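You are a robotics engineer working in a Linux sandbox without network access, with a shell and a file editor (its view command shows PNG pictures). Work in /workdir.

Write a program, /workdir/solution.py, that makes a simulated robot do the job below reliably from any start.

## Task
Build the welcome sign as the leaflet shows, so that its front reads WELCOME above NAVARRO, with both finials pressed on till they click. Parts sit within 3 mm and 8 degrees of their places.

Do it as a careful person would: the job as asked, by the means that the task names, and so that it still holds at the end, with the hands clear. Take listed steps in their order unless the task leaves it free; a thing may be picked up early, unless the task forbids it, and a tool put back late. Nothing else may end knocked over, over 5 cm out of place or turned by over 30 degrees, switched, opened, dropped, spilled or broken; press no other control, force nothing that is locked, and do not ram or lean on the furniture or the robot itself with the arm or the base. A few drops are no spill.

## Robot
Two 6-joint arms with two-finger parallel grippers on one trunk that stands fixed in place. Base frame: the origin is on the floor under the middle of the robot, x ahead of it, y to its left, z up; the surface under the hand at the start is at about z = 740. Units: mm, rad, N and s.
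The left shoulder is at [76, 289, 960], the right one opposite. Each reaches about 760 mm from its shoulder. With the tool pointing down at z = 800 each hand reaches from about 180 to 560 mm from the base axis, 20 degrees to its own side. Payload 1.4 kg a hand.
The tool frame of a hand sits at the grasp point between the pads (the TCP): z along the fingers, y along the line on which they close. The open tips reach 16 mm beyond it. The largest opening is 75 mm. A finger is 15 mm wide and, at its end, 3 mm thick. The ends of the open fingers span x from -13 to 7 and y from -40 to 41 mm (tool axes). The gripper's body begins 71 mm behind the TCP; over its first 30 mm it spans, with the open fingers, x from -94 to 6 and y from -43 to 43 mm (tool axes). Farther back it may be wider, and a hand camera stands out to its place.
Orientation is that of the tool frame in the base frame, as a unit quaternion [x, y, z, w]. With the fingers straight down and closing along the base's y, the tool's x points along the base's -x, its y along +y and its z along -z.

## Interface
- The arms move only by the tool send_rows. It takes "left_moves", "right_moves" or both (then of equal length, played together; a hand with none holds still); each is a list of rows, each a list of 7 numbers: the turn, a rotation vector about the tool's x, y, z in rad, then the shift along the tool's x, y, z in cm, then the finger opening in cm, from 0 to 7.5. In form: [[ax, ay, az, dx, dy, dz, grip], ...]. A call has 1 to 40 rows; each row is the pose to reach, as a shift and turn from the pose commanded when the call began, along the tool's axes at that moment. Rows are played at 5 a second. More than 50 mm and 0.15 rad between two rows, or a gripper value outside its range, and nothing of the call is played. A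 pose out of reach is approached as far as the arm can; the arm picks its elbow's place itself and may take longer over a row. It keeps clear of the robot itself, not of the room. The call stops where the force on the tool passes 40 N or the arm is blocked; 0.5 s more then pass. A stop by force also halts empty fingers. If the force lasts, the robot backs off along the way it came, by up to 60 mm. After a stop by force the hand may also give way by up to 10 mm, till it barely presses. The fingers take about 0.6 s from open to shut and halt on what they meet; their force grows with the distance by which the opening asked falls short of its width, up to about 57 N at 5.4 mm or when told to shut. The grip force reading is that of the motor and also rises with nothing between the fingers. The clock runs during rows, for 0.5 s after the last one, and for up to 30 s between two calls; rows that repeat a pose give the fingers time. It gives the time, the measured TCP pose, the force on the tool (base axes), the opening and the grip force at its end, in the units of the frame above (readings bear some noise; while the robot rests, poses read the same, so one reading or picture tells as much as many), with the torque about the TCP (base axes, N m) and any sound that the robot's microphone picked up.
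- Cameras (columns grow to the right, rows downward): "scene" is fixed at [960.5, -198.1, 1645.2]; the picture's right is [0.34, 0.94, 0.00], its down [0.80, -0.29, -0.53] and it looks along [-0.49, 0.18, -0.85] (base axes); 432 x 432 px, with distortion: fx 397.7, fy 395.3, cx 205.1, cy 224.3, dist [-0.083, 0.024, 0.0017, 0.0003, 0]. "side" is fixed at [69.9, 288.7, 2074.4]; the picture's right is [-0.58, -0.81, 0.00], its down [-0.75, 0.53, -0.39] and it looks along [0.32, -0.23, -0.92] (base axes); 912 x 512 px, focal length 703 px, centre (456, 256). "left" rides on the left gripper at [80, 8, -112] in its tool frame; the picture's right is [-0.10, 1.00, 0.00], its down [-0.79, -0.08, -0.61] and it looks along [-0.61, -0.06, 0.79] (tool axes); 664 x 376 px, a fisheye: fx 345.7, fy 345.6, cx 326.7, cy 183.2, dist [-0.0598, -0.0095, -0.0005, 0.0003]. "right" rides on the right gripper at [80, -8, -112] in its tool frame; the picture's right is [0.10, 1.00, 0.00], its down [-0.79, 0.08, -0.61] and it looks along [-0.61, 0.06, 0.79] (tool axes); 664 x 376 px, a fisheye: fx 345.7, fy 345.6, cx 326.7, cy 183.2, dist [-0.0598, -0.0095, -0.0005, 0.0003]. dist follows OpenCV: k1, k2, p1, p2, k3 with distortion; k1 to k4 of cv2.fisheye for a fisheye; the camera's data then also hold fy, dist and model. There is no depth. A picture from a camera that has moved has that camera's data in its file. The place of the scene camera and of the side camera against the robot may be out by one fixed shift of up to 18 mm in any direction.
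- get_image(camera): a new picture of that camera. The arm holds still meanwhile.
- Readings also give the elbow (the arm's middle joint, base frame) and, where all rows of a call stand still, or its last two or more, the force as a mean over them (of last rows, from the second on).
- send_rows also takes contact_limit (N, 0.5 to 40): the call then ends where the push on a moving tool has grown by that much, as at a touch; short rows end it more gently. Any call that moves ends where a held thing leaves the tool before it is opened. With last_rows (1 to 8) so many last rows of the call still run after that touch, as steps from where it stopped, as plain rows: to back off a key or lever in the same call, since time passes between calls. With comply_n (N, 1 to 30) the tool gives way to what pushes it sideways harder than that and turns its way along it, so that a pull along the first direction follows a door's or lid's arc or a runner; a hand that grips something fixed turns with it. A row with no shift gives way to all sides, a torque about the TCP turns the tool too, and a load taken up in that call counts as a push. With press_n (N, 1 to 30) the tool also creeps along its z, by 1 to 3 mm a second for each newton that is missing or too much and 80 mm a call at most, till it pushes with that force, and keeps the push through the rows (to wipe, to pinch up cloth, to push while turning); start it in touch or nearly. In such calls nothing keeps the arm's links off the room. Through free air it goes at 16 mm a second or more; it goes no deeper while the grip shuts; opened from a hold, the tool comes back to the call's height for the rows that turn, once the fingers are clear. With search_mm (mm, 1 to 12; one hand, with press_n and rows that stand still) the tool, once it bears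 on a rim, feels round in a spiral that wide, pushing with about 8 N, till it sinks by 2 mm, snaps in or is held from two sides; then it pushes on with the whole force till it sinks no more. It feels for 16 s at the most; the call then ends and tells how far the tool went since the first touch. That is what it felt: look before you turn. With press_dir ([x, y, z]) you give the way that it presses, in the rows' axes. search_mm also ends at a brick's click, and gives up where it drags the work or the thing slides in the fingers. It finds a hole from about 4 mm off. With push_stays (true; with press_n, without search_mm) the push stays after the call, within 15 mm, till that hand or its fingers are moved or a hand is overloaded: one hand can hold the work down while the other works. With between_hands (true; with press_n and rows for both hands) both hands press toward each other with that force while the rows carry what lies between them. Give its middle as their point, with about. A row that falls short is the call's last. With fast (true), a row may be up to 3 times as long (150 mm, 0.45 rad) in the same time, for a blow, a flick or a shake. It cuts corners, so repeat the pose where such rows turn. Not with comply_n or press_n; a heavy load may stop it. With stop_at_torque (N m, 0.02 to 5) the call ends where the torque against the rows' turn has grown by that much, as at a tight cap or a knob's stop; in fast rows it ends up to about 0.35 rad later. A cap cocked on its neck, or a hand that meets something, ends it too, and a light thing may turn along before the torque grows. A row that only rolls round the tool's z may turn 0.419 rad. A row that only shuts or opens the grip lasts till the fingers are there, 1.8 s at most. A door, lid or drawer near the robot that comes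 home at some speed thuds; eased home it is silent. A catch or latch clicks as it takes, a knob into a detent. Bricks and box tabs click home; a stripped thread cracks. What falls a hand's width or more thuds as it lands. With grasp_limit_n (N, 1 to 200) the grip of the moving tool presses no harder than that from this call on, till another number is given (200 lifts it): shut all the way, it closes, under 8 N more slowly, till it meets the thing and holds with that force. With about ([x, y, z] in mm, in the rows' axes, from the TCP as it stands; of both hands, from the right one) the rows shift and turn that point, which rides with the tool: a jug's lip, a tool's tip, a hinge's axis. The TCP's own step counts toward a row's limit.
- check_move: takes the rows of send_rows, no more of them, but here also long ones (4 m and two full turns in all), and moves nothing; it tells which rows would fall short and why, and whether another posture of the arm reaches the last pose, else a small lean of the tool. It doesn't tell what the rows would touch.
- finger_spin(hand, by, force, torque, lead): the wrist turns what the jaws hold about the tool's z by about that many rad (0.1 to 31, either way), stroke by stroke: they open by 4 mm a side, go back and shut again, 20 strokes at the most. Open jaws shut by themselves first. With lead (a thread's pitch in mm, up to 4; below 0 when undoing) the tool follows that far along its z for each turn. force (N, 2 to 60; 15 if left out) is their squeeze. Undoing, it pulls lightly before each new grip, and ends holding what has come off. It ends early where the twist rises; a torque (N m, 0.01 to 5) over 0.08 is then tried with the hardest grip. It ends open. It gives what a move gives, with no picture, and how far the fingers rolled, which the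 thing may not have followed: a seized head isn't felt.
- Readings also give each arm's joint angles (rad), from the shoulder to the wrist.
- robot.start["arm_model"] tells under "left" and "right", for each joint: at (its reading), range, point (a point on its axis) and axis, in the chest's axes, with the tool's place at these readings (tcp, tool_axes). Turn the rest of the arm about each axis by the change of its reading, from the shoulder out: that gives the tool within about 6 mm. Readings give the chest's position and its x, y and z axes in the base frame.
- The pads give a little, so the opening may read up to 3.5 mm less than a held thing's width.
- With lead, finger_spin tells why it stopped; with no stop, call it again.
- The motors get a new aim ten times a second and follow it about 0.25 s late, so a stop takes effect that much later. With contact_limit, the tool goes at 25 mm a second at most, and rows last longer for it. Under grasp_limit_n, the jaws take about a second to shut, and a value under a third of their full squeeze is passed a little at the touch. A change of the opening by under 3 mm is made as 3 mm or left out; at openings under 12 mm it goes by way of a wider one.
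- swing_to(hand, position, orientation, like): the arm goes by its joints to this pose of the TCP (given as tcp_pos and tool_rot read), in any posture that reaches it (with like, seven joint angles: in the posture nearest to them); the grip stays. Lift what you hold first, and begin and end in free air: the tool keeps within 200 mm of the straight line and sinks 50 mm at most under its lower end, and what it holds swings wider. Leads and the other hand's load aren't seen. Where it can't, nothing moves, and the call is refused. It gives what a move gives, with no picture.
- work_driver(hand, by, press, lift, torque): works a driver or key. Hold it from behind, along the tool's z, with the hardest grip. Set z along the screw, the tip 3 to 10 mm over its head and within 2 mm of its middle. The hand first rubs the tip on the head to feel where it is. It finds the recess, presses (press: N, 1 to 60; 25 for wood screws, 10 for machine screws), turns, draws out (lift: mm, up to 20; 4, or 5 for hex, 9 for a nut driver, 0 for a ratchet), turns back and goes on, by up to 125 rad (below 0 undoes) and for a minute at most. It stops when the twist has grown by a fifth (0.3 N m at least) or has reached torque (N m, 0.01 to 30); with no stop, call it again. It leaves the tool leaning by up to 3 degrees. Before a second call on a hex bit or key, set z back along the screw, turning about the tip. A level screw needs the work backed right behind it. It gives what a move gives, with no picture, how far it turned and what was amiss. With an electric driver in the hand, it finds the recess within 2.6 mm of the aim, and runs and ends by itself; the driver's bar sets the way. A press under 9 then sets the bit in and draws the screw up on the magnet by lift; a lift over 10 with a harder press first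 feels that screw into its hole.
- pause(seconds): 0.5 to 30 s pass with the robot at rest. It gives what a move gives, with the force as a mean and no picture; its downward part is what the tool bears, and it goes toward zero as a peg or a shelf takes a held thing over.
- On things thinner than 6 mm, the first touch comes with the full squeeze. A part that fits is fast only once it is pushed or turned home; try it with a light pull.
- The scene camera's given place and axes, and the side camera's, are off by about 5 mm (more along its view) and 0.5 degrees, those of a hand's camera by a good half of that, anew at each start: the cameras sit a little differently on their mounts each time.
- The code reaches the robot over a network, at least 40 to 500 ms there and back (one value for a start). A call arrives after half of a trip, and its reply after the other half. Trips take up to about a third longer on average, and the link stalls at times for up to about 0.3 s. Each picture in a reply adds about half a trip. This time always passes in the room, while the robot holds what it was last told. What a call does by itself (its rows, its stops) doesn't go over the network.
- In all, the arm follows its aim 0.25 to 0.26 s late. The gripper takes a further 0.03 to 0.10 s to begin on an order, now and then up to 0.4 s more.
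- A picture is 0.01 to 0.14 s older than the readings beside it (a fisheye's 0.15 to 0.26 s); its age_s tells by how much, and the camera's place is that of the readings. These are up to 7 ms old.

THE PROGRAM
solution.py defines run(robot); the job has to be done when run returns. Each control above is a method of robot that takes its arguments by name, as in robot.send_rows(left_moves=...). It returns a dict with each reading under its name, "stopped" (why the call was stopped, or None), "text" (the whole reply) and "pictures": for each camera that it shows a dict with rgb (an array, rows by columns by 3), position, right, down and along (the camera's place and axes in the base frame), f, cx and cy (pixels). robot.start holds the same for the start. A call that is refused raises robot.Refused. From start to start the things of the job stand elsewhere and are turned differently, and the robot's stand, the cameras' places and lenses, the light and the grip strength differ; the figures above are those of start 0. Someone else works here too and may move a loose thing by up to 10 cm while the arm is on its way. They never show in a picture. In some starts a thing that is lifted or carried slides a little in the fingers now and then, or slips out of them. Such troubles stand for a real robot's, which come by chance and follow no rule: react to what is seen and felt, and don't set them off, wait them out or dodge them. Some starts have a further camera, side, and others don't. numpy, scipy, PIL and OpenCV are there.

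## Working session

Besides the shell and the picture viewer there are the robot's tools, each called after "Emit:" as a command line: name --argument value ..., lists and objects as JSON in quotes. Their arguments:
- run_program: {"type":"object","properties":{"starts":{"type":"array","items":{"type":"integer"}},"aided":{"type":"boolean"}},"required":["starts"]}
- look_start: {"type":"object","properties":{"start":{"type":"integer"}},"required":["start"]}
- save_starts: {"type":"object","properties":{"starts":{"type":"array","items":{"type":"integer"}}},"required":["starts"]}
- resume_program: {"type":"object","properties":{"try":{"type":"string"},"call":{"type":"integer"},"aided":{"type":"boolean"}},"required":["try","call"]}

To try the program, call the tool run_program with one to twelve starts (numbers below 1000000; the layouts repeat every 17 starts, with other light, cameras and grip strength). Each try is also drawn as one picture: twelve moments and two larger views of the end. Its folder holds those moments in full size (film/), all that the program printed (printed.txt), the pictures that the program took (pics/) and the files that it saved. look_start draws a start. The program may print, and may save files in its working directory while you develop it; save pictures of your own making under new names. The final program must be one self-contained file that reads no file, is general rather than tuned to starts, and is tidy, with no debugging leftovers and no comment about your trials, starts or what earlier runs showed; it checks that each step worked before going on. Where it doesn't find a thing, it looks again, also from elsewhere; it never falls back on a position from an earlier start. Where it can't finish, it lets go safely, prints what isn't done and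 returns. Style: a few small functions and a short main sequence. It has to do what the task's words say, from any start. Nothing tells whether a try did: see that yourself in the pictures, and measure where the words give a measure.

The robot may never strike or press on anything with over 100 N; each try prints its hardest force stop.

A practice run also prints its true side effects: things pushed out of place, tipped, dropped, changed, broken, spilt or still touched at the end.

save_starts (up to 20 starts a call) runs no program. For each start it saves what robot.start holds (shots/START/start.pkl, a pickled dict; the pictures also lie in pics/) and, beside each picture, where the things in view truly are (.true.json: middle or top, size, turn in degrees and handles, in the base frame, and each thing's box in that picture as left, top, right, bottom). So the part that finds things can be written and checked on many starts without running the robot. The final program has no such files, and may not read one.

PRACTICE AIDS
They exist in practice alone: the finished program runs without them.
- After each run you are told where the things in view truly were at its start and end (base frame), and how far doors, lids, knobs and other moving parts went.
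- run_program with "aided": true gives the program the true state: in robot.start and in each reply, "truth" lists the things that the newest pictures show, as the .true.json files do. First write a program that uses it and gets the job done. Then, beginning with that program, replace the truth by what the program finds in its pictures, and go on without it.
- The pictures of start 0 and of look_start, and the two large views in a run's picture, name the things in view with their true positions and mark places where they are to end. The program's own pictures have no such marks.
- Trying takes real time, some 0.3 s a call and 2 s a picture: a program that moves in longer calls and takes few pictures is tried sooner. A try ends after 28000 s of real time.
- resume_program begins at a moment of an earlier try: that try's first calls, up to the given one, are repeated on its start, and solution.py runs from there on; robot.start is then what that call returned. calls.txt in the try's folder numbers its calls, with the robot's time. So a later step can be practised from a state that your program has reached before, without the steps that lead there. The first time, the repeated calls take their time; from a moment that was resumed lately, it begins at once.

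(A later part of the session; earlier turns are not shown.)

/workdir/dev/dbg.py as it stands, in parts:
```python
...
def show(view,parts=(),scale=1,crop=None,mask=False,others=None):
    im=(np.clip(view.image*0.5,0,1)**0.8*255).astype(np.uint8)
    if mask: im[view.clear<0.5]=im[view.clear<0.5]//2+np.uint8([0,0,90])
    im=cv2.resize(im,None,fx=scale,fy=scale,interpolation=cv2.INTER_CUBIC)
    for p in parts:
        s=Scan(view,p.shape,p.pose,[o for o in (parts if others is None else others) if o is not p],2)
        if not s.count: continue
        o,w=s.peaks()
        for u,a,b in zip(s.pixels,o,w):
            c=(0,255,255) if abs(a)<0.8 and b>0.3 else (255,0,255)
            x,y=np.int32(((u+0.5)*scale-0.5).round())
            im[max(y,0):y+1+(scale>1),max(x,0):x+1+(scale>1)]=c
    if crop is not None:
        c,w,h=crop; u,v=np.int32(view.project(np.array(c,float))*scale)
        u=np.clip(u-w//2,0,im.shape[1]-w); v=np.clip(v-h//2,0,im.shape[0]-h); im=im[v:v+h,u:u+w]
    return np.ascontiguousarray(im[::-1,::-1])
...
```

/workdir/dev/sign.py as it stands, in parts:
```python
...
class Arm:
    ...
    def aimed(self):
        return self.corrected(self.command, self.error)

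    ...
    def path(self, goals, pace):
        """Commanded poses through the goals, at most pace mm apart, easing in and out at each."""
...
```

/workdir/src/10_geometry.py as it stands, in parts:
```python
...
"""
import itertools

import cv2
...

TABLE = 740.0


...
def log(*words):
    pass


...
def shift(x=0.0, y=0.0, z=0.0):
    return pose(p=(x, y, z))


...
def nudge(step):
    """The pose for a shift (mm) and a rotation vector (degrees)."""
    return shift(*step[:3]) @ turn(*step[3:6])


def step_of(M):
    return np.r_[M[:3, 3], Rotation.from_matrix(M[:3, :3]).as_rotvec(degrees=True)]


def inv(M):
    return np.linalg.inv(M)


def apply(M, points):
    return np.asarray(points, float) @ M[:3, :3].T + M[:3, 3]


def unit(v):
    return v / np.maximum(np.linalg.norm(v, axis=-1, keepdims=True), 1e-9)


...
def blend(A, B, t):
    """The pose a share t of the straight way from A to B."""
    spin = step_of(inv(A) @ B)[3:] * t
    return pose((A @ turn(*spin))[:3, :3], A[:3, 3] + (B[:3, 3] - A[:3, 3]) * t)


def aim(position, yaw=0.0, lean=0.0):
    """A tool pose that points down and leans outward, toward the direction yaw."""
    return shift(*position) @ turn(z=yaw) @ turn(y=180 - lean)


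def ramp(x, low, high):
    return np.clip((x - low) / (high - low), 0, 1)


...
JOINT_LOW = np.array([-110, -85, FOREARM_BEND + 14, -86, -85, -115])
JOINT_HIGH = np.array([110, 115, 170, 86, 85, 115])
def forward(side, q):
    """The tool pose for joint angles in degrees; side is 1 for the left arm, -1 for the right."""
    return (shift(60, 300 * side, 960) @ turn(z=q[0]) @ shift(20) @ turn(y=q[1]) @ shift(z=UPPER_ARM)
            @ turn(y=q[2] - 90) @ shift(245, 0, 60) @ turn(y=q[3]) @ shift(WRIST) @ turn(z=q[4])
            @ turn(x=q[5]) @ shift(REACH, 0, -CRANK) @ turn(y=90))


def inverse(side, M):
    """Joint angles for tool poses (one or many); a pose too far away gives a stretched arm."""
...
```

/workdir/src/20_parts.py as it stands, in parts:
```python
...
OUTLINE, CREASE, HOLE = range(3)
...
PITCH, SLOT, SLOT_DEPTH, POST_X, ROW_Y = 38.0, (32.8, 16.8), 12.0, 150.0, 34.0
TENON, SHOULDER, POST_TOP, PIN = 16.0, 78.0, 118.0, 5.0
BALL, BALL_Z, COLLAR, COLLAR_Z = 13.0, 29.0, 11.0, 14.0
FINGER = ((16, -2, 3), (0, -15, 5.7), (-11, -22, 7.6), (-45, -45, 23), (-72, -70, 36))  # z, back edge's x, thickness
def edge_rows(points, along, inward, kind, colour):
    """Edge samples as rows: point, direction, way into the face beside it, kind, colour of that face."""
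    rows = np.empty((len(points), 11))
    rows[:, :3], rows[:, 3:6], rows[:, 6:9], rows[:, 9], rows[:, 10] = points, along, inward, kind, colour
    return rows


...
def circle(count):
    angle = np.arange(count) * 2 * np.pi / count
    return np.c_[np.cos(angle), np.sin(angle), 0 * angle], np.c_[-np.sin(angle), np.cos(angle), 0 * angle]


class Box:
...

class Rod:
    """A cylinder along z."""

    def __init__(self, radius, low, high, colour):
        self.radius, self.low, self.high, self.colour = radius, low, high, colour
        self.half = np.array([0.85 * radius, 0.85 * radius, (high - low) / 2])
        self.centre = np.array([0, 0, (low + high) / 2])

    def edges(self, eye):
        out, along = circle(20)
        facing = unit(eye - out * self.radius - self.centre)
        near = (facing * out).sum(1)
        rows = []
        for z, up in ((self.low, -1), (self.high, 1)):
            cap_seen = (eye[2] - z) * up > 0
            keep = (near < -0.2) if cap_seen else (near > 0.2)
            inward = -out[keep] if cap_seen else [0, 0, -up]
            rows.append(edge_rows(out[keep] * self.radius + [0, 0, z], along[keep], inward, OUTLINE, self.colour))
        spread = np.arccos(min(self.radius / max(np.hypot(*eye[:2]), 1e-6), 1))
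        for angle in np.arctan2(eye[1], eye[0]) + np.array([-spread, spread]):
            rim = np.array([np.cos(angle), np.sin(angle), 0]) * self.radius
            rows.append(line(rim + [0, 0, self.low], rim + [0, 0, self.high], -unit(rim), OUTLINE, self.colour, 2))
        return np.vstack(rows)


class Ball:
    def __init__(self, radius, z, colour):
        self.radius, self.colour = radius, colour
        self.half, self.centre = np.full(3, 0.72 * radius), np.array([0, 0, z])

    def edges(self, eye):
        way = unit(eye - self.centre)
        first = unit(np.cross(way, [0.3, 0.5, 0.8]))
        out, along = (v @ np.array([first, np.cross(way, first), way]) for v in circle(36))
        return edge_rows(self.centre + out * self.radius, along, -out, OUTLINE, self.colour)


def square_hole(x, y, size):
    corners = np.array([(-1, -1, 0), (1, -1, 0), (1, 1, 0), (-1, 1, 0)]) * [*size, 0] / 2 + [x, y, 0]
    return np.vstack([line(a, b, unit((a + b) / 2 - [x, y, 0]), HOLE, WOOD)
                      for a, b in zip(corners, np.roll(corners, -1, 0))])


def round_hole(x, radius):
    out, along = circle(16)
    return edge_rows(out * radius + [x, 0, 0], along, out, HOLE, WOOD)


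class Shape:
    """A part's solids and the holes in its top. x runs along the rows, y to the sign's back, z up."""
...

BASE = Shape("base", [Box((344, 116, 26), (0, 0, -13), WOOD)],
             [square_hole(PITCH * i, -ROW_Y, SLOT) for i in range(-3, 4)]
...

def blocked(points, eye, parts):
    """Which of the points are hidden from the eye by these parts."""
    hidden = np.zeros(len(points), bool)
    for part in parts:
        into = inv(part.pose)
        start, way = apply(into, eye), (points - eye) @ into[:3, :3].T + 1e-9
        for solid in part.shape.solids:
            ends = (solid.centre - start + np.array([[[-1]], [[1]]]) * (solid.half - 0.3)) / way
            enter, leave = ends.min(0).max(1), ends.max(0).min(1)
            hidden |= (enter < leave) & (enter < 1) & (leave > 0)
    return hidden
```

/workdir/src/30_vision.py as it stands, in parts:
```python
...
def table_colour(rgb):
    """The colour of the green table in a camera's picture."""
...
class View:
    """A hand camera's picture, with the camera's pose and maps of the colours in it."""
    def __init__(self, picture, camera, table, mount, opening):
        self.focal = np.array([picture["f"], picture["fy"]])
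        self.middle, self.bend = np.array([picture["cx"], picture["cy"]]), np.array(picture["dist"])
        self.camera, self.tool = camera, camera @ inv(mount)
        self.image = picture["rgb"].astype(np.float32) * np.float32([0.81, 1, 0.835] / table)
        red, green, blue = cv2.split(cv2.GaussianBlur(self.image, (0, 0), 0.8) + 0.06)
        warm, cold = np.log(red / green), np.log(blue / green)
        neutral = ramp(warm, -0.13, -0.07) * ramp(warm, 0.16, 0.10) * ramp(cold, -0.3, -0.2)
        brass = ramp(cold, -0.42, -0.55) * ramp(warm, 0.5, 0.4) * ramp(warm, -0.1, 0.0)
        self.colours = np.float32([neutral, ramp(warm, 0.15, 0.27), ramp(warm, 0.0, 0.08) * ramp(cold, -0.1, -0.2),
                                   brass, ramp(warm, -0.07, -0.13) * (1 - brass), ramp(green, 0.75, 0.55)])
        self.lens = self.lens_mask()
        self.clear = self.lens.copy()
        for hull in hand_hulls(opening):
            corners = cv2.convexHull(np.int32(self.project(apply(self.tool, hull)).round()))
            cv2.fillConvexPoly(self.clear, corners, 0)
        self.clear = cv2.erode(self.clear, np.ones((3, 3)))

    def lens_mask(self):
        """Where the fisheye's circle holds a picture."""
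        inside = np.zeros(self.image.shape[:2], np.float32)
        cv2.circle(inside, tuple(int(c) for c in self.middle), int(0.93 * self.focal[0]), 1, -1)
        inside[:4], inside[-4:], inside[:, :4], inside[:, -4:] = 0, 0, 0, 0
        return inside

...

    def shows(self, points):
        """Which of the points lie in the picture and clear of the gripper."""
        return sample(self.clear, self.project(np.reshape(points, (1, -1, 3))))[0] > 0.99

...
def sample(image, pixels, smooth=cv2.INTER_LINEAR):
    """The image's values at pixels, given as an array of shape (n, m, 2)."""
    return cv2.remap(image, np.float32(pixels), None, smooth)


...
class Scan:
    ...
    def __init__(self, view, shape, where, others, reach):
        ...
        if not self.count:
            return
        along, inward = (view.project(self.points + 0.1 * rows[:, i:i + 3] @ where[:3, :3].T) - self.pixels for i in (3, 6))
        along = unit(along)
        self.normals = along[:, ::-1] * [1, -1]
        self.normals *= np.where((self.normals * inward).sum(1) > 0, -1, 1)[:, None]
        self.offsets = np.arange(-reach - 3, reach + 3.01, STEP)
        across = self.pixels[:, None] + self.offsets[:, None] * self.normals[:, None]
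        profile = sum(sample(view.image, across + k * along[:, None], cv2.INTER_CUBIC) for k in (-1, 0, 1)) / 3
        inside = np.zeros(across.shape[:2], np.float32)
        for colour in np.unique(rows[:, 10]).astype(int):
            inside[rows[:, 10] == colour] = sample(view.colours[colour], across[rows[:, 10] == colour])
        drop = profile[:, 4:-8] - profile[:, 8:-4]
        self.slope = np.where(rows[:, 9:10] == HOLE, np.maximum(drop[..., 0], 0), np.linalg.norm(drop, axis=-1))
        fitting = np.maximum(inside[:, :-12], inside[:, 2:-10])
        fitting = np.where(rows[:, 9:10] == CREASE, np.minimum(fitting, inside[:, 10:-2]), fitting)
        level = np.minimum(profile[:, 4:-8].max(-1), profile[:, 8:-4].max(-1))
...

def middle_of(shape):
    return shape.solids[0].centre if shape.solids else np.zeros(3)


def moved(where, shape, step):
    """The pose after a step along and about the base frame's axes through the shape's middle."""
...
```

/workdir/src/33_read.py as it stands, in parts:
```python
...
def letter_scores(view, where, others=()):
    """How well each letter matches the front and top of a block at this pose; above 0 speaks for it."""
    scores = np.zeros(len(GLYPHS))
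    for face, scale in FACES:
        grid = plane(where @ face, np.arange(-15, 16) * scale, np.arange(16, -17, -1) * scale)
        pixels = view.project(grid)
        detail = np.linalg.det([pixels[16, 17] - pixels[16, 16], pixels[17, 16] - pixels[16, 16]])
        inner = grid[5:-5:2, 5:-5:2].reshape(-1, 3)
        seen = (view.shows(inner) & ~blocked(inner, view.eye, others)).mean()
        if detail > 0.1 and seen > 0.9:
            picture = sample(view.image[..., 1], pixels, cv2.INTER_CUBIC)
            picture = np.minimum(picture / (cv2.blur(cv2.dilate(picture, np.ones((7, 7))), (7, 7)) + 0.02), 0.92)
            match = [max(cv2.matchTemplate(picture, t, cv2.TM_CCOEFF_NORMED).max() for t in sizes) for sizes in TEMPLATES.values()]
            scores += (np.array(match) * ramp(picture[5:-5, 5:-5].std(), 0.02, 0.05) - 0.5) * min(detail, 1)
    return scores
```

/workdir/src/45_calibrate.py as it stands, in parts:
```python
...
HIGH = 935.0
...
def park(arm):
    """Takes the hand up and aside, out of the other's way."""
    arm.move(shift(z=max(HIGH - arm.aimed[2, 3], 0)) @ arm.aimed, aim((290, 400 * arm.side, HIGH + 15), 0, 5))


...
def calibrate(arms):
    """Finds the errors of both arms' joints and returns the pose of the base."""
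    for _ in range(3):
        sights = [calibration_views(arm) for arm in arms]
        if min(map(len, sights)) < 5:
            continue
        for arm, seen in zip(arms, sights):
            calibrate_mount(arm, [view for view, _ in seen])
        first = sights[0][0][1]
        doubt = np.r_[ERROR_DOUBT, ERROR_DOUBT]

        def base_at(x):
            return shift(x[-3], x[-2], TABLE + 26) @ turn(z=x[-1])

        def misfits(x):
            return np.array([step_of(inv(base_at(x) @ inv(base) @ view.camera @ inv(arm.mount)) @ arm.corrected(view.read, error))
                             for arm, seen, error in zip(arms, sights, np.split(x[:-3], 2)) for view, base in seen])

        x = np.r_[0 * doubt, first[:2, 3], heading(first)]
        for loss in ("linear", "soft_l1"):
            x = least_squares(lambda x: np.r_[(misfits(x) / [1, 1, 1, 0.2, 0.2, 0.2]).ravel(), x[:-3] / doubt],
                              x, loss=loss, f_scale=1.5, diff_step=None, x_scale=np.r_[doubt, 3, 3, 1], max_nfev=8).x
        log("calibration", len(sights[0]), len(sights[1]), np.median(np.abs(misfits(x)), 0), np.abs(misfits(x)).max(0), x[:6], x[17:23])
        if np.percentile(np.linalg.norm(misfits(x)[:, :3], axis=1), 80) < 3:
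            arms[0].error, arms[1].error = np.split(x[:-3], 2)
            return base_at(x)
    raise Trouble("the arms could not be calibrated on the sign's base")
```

View /workdir/tmp/a.png

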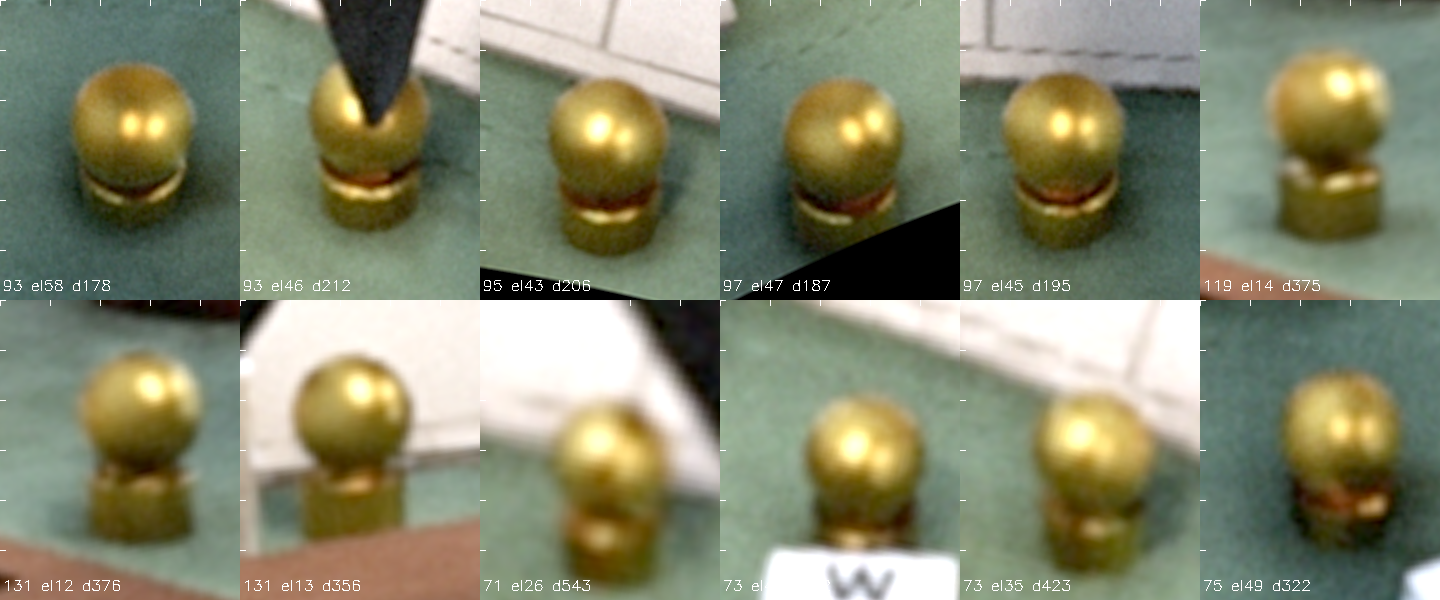

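```bash
cd /workdir
python3 - <<'E'
import re
s=open('src/20_parts.py').read()
s=s.replace("TENON, SHOULDER, POST_TOP, PIN = 16.0, 78.0, 118.0, 5.0","TENON, SHOULDER, POST_TOP, PIN = 16.0, 82.0, 118.0, 5.0")
s=s.replace("BALL, BALL_Z, COLLAR, COLLAR_Z = 13.0, 29.0, 11.0, 14.0","BALL, BALL_Z, COLLAR, COLLAR_Z = 11.0, 25.0, 10.5, 14.0")
a=s.index("class Rod:"); b=s.index("class Ball:")
s=s[:a]+'''class Rod:
    """A cylinder along z."""

    def __init__(self, radius, low, high, colour, x=0.0, y=0.0):
        self.radius, self.colour = radius, colour
        self.half = np.array([0.85 * radius, 0.85 * radius, (high - low) / 2])
        self.centre = np.array([x, y, (low + high) / 2])

    def edges(self, eye):
        eye, up = eye - self.centre, self.half * [0, 0, 1]
        out, along = circle(20)
        near = (unit(eye - out * self.radius) * out).sum(1)
        rows = []
        for end in (-up, up):
            cap_seen = (eye - end) @ end > 0
            keep = (near < -0.2) if cap_seen else (near > 0.2)
            inward = -out[keep] if cap_seen else -unit(end)
            rows.append(edge_rows(self.centre + end + out[keep] * self.radius, along[keep], inward, OUTLINE, self.colour))
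        spread = np.arccos(min(self.radius / max(np.hypot(*eye[:2]), 1e-6), 1))
        for angle in np.arctan2(eye[1], eye[0]) + np.array([-spread, spread]):
            rim = np.array([np.cos(angle), np.sin(angle), 0]) * self.radius
            rows.append(line(self.centre + rim - up, self.centre + rim + up, -unit(rim), OUTLINE, self.colour, 2))
        return np.vstack(rows)


'''+s[b:]
a=s.index("BASE = Shape("); b=s.index("def blocked(")
s=s[:a]+'''def post_solids(x=0.0, y=0.0, z=0.0):
    return [Box((24, 24, SHOULDER - TENON), (x, y, z + (SHOULDER + TENON) / 2), WOOD),
            Box((15.6, 15.6, TENON), (x, y, z + TENON / 2), WOOD), Rod(PIN, z + SHOULDER, z + POST_TOP, PALE, x, y)]


BASE = Shape("base", [Box((344, 116, 26), (0, 0, -13), WOOD)],
             [square_hole(PITCH * i, -ROW_Y, SLOT) for i in range(-3, 4)]
             + [square_hole(x, ROW_Y, (16.4, 16.4)) for x in (-POST_X, POST_X)])
RAIL = Shape("rail", [Box((344, 32, 22), (0, 0, -11), WOOD)],
             [square_hole(PITCH * i, 0, SLOT) for i in range(-3, 4)] + [round_hole(x, 5.5) for x in (-POST_X, POST_X)])
BLOCK = Shape("letter", [Box((31.8, 15.8, 45.8), (0, 0, 23), WHITE)])
POST = Shape("post", post_solids())
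FINIAL = Shape("finial", [Ball(BALL, BALL_Z, BRASS), Rod(COLLAR, 0, COLLAR_Z, BRASS)])
HOLDER = Shape("holder", [Box((72, 72, 25), (0, 0, 12.5), PALE)])
BASE_WITH_POSTS = Shape("base", BASE.solids + post_solids(-POST_X, ROW_Y, -TENON) + post_solids(POST_X, ROW_Y, -TENON))


class Part:
    """A part and where it is: on its own, or against the part or the arm that holds it."""

    def __init__(self, shape, where, letter=""):
        self.shape, self.letter = shape, letter
        self.put(where)

    def put(self, where, host=None):
        self.host, self.local = host, inv(host.pose) @ where if host else where

    @property
    def pose(self):
        return self.host.pose @ self.local if self.host else self.local

    @property
    def middle(self):
        return apply(self.pose, middle_of(self.shape))

    def __str__(self):
        return f"{self.shape.name} {self.letter}".strip()


def middle_of(shape):
    return shape.solids[0].centre if shape.solids else np.zeros(3)


'''+s[b:]
open('src/20_parts.py','w').write(s)

s=open('src/30_vision.py').read()
s=s.replace('''def middle_of(shape):
    return shape.solids[0].centre if shape.solids else np.zeros(3)


''','')
s=s.replace('''        self.image = picture["rgb"].astype(np.float32) * np.float32([0.81, 1, 0.835] / table)
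        red, green, blue = cv2.split(cv2.GaussianBlur(self.image, (0, 0), 0.8) + 0.06)
''','''        self.rgb, self.balance = np.ascontiguousarray(picture["rgb"], np.uint8), np.float32([0.81, 1, 0.835] / table)
        red, green, blue = cv2.split(cv2.GaussianBlur(self.rgb * self.balance, (0, 0), 0.8) + 0.06)
''')
s=s.replace('''        self.colours = np.float32([neutral, ramp(warm, 0.15, 0.27), ramp(warm, 0.0, 0.08) * ramp(cold, -0.1, -0.2),
                                   brass, ramp(warm, -0.07, -0.13) * (1 - brass), ramp(green, 0.75, 0.55)])
''','''        colours = (neutral, ramp(warm, 0.15, 0.27), ramp(warm, 0.0, 0.08) * ramp(cold, -0.1, -0.2),
                   brass, ramp(warm, -0.07, -0.13) * (1 - brass), ramp(green, 0.75, 0.55))
        self.colours = [np.uint8(255 * colour) for colour in colours]
''')
s=s.replace("inside = np.zeros(self.image.shape[:2], np.float32)","inside = np.zeros(self.rgb.shape[:2], np.uint8)").replace("int(0.93 * self.focal[0]), 1, -1)","int(0.93 * self.focal[0]), 255, -1)")
s=s.replace('''    def shows(self''','''    def light(self, pixels):
        """The picture at these pixels, balanced so that the table has the same colour in every camera."""
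        return sample(self.rgb, pixels, cv2.INTER_CUBIC) * 255 * self.balance

    def shows(self''')
s=s.replace('''    """The image's values at pixels, given as an array of shape (n, m, 2)."""
    return cv2.remap(image, np.float32(pixels), None, smooth)''','''    """The image's values, from 0 to 1, at pixels given as an array of shape (n, m, 2)."""
    return cv2.remap(image, np.float32(pixels), None, smooth) / np.float32(255)''')
s=s.replace("sum(sample(view.image, across + k * along[:, None], cv2.INTER_CUBIC) for k in (-1, 0, 1)) / 3","sum(view.light(across + k * along[:, None]) for k in (-1, 0, 1)) / 3")
open('src/30_vision.py','w').write(s)
s=open('src/33_read.py').read()
s=s.replace("sample(view.image[..., 1], pixels, cv2.INTER_CUBIC)","view.light(pixels).mean(-1)")
open('src/33_read.py','w').write(s)
s=open('dev/dbg.py').read()
s=s.replace("view.image*0.5","view.rgb*view.balance*0.5").replace("view.clear<0.5","view.clear<128")
open('dev/dbg.py','w').write(s)
s=open('src/10_geometry.py').read()
s=s.replace("import itertools\n","import functools\nimport itertools\n").replace("TABLE = 740.0\n","cv2.setNumThreads(1)\n\nTABLE = 740.0\n")
open('src/10_geometry.py','w').write(s)
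E
cat > src/40_arm.py <<'E'
# ---------------------------------------------------------------- the arms

OPEN = 75.0
STIFFNESS = np.array([80, 80, 80, 10, 10, 10])  # N m for each rad by which a joint is commanded past where it stands
STICTION = np.array([0.4, 0.55, -0.55, 1, 1, 1])  # degrees of shaking that free the joints of their friction
ERROR_DOUBT = np.array([0.7, 1, 1.5, 2.5, 2, 2] + [0.4, 0.4] + [10, 6, 4] + [1, 1, 1, 0.4, 0.4, 0.4])
NO_FORCE = np.zeros(3)


def camera_of(picture):
    axes = np.array([picture["right"], picture["down"], picture["along"]]).T
    return pose(Rotation.from_matrix(axes).as_matrix(), picture["position"])


def eased(count):
    share = np.arange(1, count + 1) / count
    return share * share * (3 - 2 * share)


def row_count(start, goal, pace):
    step = step_of(inv(start) @ goal)
    return int(1.5 * max(np.linalg.norm(step[:3]) / pace, np.linalg.norm(step[3:]) / min(pace / 2, 7))) + 1


class Arm:
    """One arm with its camera. All its poses are true ones, corrected by the calibration."""

    def __init__(self, robot, name, side):
        self.robot, self.name, self.side = robot, name, side
        self.error, self.droop = np.zeros(len(ERROR_DOUBT)), np.zeros(6)
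        self.note(robot.start)
        picture = robot.start["pictures"][name]
        self.given_mount = self.mount = inv(self.read) @ camera_of(picture)
        self.table = table_colour(picture["rgb"])
        self.command, self.goal, self.grip, self.load = self.read, self.pose, OPEN, 0.0

    def note(self, reply):
        self.reply = reply
        self.read = pose(Rotation.from_quat(reply[self.name + "_tool_rot"]).as_matrix(), reply[self.name + "_tcp_pos"])
        self.pose = self.corrected(self.read, self.error)
        self.opening = reply[self.name + "_gripper_width"]

    @staticmethod
    def joint_error(q, error):
        """Offsets of the joints and their sag under the arm's weight."""
        return error[:6] + [0, error[6] * np.sin(np.radians(q[1])), 0, error[7] * np.sin(np.radians(q[1:4].sum())), 0, 0]

    def corrected(self, read, error):
        q = inverse(self.side, read)
        true = forward(self.side, q + self.joint_error(q, error)) @ inv(forward(self.side, q)) @ read
        return shift(*error[8:11]) @ true @ nudge(error[11:])

    def true_joints(self, goals):
        return inverse(self.side, shift(*-self.error[8:11]) @ goals @ inv(nudge(self.error[11:])))

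    def joints(self, goal):
        """The joints' readings with the tool at the goal, or as near as they allow."""
        q = self.true_joints(goal)
        return np.clip(q - self.joint_error(q, self.error), JOINT_LOW - 1.5, JOINT_HIGH + 1.5)

    def tool_at(self, q):
        return self.corrected(forward(self.side, q), self.error)

    def leeway(self, goals):
        """Degrees that the nearest joint has left to its limit; below 0 a goal is out of reach."""
        q = self.true_joints(goals) - self.error[:6]
        camera_from_trunk = (goals @ self.mount)[..., 0, 3] - 150
        return np.minimum(np.minimum(q - JOINT_LOW, JOINT_HIGH - q).min(-1), camera_from_trunk / 3)

    def give(self, q, force, lever=NO_FORCE):
        """Degrees by which the soft joints give when the tool pushes with a force (N) at a lever from the TCP."""
        here = forward(self.side, q)
        moves = [forward(self.side, q + np.degrees(1e-4) * joint) @ inv(here) for joint in np.eye(6)]
        point = here[:3, 3] + lever
        return np.degrees([(apply(move, point) - point) @ force / 0.1 for move in moves] / STIFFNESS)

    def look(self):
        picture = self.robot.get_image(camera=self.name)["pictures"][self.name]
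        read = camera_of(picture) @ inv(self.given_mount)
        view = View(picture, self.corrected(read, self.error) @ self.mount, self.table, self.mount, self.opening)
        view.read = read
        return view

    def anchor(self):
        """Commands the arm outright, in free air, since rows count from the last commanded pose."""
        self.note(self.robot.swing_to(hand=self.name, position=self.command[:3, 3].tolist(),
                                      orientation=Rotation.from_matrix(self.command[:3, :3]).as_quat().tolist()))

    def play(self, angles, **options):
        """Plays joint angles, one set a row; False if the arm was stopped on the way."""
        offset = self.droop + (self.give(angles[-1], [0, 0, self.load]) if self.load else 0)
        commands = in_small_steps(self.command, [forward(self.side, q + offset) for q in angles])
        for first in range(0, len(commands), 40):
            steps = [step_of(inv(self.command) @ command) for command in commands[first:first + 40]]
            rows = [[*np.radians(s[3:]).tolist(), *(s[:3] / 10).tolist(), float(self.grip) / 10] for s in steps]
            self.note(self.robot.send_rows(**{self.name + "_moves": rows}, **options))
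            self.command = commands[first:first + 40][-1]
            if self.reply["stopped"] or "out of reach" in self.reply["text"]:
                self.command = self.read
            if self.reply["stopped"]:
                self.goal = self.pose
                return False
        return True

    def line(self, start, goal, pace):
        return [self.joints(blend(start, goal, share)) for share in eased(row_count(start, goal, pace))]

    def move(self, goal, pace=40.0):
        """Moves the tool along a straight line."""
        angles, self.goal = self.line(self.goal, goal, pace), goal
        return self.play(angles + angles[-1:])

    def feel(self, *steps, lever=NO_FORCE, calm=10):
        """Goes through steps of (goal, force, rows), shaking the joints so that friction bends neither way nor force."""
        angles, start, strain = [], self.goal, 0
        for goal, force, count in steps:
            give = self.give(self.joints(goal), force, lever)
            angles += [self.joints(blend(start, goal, t)) + strain + (give - strain) * t for t in np.arange(1, count + 1) / count]
            start, strain = goal, give
        shake = np.r_[np.full(len(angles), 0.7), np.linspace(0.7, 0, calm + 1)]
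        angles, self.goal = angles + angles[-1:] * (calm + 1), start
        return self.play([q + STICTION * size * (-1) ** (i // 2) for i, (q, size) in enumerate(zip(angles, shake))])

    def settle(self, goal):
        """Brings the tool to a goal in free air as exactly as can be, and learns how far the arm droops there."""
        for _ in range(3):
            self.feel((goal, NO_FORCE, row_count(self.goal, goal, 12)))
            short = np.linalg.norm(goal[:3, 3] - self.pose[:3, 3])
            log("   settled", goal[:3, 3] - self.pose[:3, 3], self.droop)
            self.droop = np.clip(self.droop + (self.joints(goal) - inverse(self.side, self.read)) * (0.9 if short > 1.6 else 0.3), -2, 2)
            if short < 1.6:
                return

    def set_grip(self, opening):
        self.grip = opening
        self.play([self.joints(self.goal)] * 3)


def in_small_steps(start, commands):
    """The commands with rows put in wherever a step would be too long for one."""
    rows = []
    for command in commands:
        step = step_of(inv(start) @ command)
        count = int(max(np.linalg.norm(step[:3]) / 48, np.linalg.norm(step[3:]) / 8)) + 1
        rows += [blend(start, command, (i + 1) / count) for i in range(count)]
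        start = command
    return rows
E
python3 - <<'E'
s=open('/workdir/src/45_calibrate.py').read()
s=s.replace('''    arm.move(shift(z=max(HIGH - arm.aimed[2, 3], 0)) @ arm.aimed, aim((290, 400 * arm.side, HIGH + 15), 0, 5))
''','''    arm.move(aim((290, 400 * arm.side, HIGH + 15), 0, 5))
''')
s=s.replace('''            arms[0].error, arms[1].error = np.split(x[:-3], 2)
''','''            for arm, error in zip(arms, np.split(x[:-3], 2)):
                arm.error = error
                arm.note(arm.reply)
                arm.goal = arm.corrected(arm.command, error)
''')
open('/workdir/src/45_calibrate.py','w').write(s)
E
python3 - <<'E'
import pickle,sys
sys.path.insert(0,'/workdir/dev')
s=pickle.load(open('/workdir/shots/0/start.pkl','rb')); print(s['text'][:1500])
E
grep -h "out of reach" runs/008_start11/printed.txt | head -2
```

```text
t: 0.0
left_tcp_pos: [322.1, 91.8, 963.1]
left_tool_rot: [-0.001, 1.0, 0.002, 0.001]
left_ft_force: [-0.5, 0.5, 0.4]
left_wrist_torque: [-0.03, -0.01, -0.04]
left_gripper_width: 75.0
left_finger_force: 0.1
left_joint angles: [0.599, 0.382, 0.0, 1.435, 1.326, 1.576, 0.6]
left_elbow: [158.0, 233.0, 1205.0]
right_tcp_pos: [330.7, -215.3, 963.9]
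right_tool_rot: [0.0, 1.0, 0.004, 0.0]
right_ft_force: [-0.3, -1.4, 0.0]
right_wrist_torque: [0.02, 0.01, -0.03]
right_gripper_width: 75.0
right_finger_force: 0.0
right_joint angles: [0.26, 0.204, 0.0, 1.663, 1.271, 1.564, 0.26]
right_elbow: [130.8, -281.1, 1219.0]
chest position: [-0.1, 0.0, 960.0]
chest axes: [[1.0, 0.0, 0.0], [0.0, 1.0, 0.0], [0.0, 0.0, 1.0]]
[92] send_rows stopped=None {'right hand out of reach, approached as far as the arm can': "row 11 (row 11: the arm can't take that pose from this posture; short by 14.0 mm and 0.017 rad)"}
[114] send_rows stopped=None {'left hand out of reach, approached as far as the arm can': "row 15 (row 15: the arm can't take that pose from this posture; short by 10.0 mm and 0.0 rad)"}
```

```bash
cd /workdir && ls -la . src dev && wc -l src/* && cat dev/build.sh dev/harness.py dev/dbg.py dev/mont.py
```

```text
.:
total 44
drwxr-xr-x  9 agent agent 4096 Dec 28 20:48 .
drwxr-xr-x 22 root  root  4096 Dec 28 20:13 ..
drwxr-xr-x  3 agent agent 4096 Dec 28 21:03 dev
drwxr-xr-x  2 agent agent 4096 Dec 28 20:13 pics
drwxr-xr-x 17 agent agent 4096 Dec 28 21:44 runs
drwxr-xr-x 19 agent agent 4096 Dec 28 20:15 shots
-rw-r--r--  1 agent agent 1351 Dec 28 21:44 solution.py
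drwxr-xr-x  2 agent agent 4096 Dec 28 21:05 src
drwxr-xr-x  3 agent agent 4096 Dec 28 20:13 start0
drwxr-xr-x  2 agent agent 4096 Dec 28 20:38 tmp

dev:
total 124
drwxr-xr-x 3 agent agent  4096 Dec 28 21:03 .
drwxr-xr-x 9 agent agent  4096 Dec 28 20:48 ..
drwxr-xr-x 2 agent agent  4096 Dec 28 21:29 __pycache__
-rwxr-xr-x 1 agent agent   186 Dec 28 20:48 build.sh
-rw-r--r-- 1 agent agent  2091 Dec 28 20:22 c0.py
-rw-r--r-- 1 agent agent  1897 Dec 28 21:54 dbg.py
-rw-r--r-- 1 agent agent  1493 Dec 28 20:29 e0.py
-rw-r--r-- 1 agent agent  3611 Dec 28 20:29 g1.py
-rw-r--r-- 1 agent agent  1481 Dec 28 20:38 g2.py
-rw-r--r-- 1 agent agent  2811 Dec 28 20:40 g3.py
-rw-r--r-- 1 agent agent  1942 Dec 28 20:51 harness.py
-rw-r--r-- 1 agent agent  2442 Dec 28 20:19 k0.py
-rw-r--r-- 1 agent agent   666 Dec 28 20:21 mont.py
-rw-r--r-- 1 agent agent 38960 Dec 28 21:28 sign.py
-rw-r--r-- 1 agent agent   745 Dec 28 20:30 t1.py
-rw-r--r-- 1 agent agent  1359 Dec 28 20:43 t2.py
-rw-r--r-- 1 agent agent   860 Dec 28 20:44 t3.py
-rw-r--r-- 1 agent agent  1078 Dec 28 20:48 t4.py
-rw-r--r-- 1 agent agent  2231 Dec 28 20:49 t5.py
-rw-r--r-- 1 agent agent   250 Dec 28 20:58 t6.py
-rw-r--r-- 1 agent agent   908 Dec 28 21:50 t7.py
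-rw-r--r-- 1 agent agent   720 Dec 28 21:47 t8.py

src:
total 60
drwxr-xr-x 2 agent agent  4096 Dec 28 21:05 .
drwxr-xr-x 9 agent agent  4096 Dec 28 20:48 ..
-rw-r--r-- 1 agent agent  3948 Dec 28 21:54 10_geometry.py
-rw-r--r-- 1 agent agent  7416 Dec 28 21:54 20_parts.py
-rw-r--r-- 1 agent agent 10633 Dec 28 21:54 30_vision.py
-rw-r--r-- 1 agent agent  2369 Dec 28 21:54 33_read.py
-rw-r--r-- 1 agent agent  4852 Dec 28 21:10 35_find.py
-rw-r--r-- 1 agent agent  7366 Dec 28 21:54 40_arm.py
-rw-r--r-- 1 agent agent  4551 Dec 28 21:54 45_calibrate.py
  122 src/10_geometry.py
  170 src/20_parts.py
  204 src/30_vision.py
   39 src/33_read.py
   87 src/35_find.py
  147 src/40_arm.py
   99 src/45_calibrate.py
  868 total
#!/bin/bash
cd /workdir/src; python3 - <<'PY'
import glob
open('/workdir/dev/sign.py','w').write('\n\n'.join(open(f).read().strip('\n')+'\n' for f in sorted(glob.glob('[0-9]*.py'))))
PY
"development wrapper: logging, call counting, saved views"
import sys; sys.path.insert(0,'/workdir/dev')
from dbg import *
import os
class Wrap:
    def __init__(s,robot,n=0): s._r=robot; s.start=robot.start; s.Refused=robot.Refused; s.n=n; s.t=0; s.truth=robot.start.get('truth')
    def __getstate__(s): return {'n':s.n}
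    def __getattr__(s,name):
        if name.startswith('_'): raise AttributeError(name)
        def f(**kw):
            s.n+=1
            try: r=getattr(s._r,name)(**kw)
            except s.Refused as e: print(f'[{s.n}] REFUSED',name,e); raise
            s.t=r.get('t',s.t); s.truth=r.get('truth',s.truth)
            extra={k:v for k,v in r.items() if k not in KNOWN and 'allow a turn' not in k and 'mean force' not in k}
            if r['stopped'] or extra: print(f'[{s.n}] {name} stopped={r["stopped"]} {extra}')
            return r
        return f
KNOWN={'stopped','text','t','pictures','taken','truth','chest position','chest axes'}|{h+k for h in('left','right') for k in ('_tcp_pos','_tool_rot','_ft_force','_wrist_torque','_gripper_width','_finger_force','_joint angles','_elbow')}
W=None
def fmt(w):
    if isinstance(w,np.ndarray) and w.shape==(4,4): return f'{w[:3,3].round(1)}/{heading(w):.1f}/{tilt(w):.1f}'
    if isinstance(w,(float,np.floating)): return f'{w:.2f}'
    return str(w)
def log(*w): print(f'[{W.n} {W.t:.0f}s]',*map(fmt,w),flush=True)
def setup(robot,n=0):
    global W
    W=Wrap(robot,n); sign.log=log
    old=Arm.look; os.makedirs('views',exist_ok=True)
    def look(arm):
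        v=old(arm); v.n=W.n
        pickle.dump(dict(camera=v.camera,table=arm.table,mount=arm.mount,opening=arm.opening,name=arm.name,read=v.read),open(f'views/{W.n:03d}.pkl','wb')); return v
    Arm.look=look
    return W
def save(name,obj): pickle.dump((W.n,obj),open(f'{name}.pkl','wb')); log('saved',name)
def restore(path,robot):
    n,obj=pickle.load(open(path,'rb')); w=setup(robot,n); return w,obj
import sys; sys.path.insert(0,'/workdir/dev')
from sign import *
import sign, pickle, time
from mont import mont
np.set_printoptions(precision=2,suppress=True,linewidth=170)
def camera_of(pic): return pose(Rotation.from_matrix(np.array([pic['right'],pic['down'],pic['along']]).T).as_matrix(),pic['position'])
def show(view,parts=(),scale=1,crop=None,mask=False,others=None):
    im=(np.clip(view.rgb*view.balance*0.5,0,1)**0.8*255).astype(np.uint8)
    if mask: im[view.clear<128]=im[view.clear<128]//2+np.uint8([0,0,90])
    im=cv2.resize(im,None,fx=scale,fy=scale,interpolation=cv2.INTER_CUBIC)
    for p in parts:
        s=Scan(view,p.shape,p.pose,[o for o in (parts if others is None else others) if o is not p],2)
        if not s.count: continue
        o,w=s.peaks()
        for u,a,b in zip(s.pixels,o,w):
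            c=(0,255,255) if abs(a)<0.8 and b>0.3 else (255,0,255)
            x,y=np.int32(((u+0.5)*scale-0.5).round())
            im[max(y,0):y+1+(scale>1),max(x,0):x+1+(scale>1)]=c
    if crop is not None:
        c,w,h=crop; u,v=np.int32(view.project(np.array(c,float))*scale)
        u=np.clip(u-w//2,0,im.shape[1]-w); v=np.clip(v-h//2,0,im.shape[0]-h); im=im[v:v+h,u:u+w]
    return np.ascontiguousarray(im[::-1,::-1])
import json,glob
def load_view(run,n):
    d=pickle.load(open(f'/workdir/runs/{run}/views/{n:03d}.pkl','rb'))
    ns=view_numbers(run); fs=sorted(glob.glob(f'/workdir/runs/{run}/pics/*_left.png')+glob.glob(f'/workdir/runs/{run}/pics/*_right.png'),key=lambda f:int(f.split('/')[-1].split('_')[0]))
    fs=[fs[ns.index(n)-len(ns)]]
    pic=json.load(open(fs[0][:-4]+'.json')); pic['rgb']=cv2.imread(fs[0])[:,:,::-1]
    v=View(pic,d['camera'],d['table'],d['mount'],d['opening']); v.read=d['read']; v.n=n; v.name=d['name']; return v
def view_numbers(run): return sorted(int(f[-20:].split('/')[-1][:-4]) for f in glob.glob(f'/workdir/runs/{run}/views/*.pkl'))
import cv2,numpy as np
def mont(ims,cols,path,labels=None,scale=1):
    h=max(i.shape[0] for i in ims); w=max(i.shape[1] for i in ims)
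    out=[]
    for k,i in enumerate(ims):
        c=np.zeros((h,w,3),np.uint8); c[:i.shape[0],:i.shape[1]]=i[:,:,::-1] if i.ndim==3 else i[:,:,None]
        if scale!=1: c=cv2.resize(c,None,fx=scale,fy=scale,interpolation=cv2.INTER_CUBIC if scale>1 else cv2.INTER_AREA)
        if labels is not None: cv2.putText(c,str(labels[k]),(4,16),0,0.55,(0,255,255),1,cv2.LINE_AA)
        out.append(c)
    while len(out)%cols: out.append(out[0]*0)
    cv2.imwrite(path,np.vstack([np.hstack(out[r:r+cols]) for r in range(0,len(out),cols)]))
```

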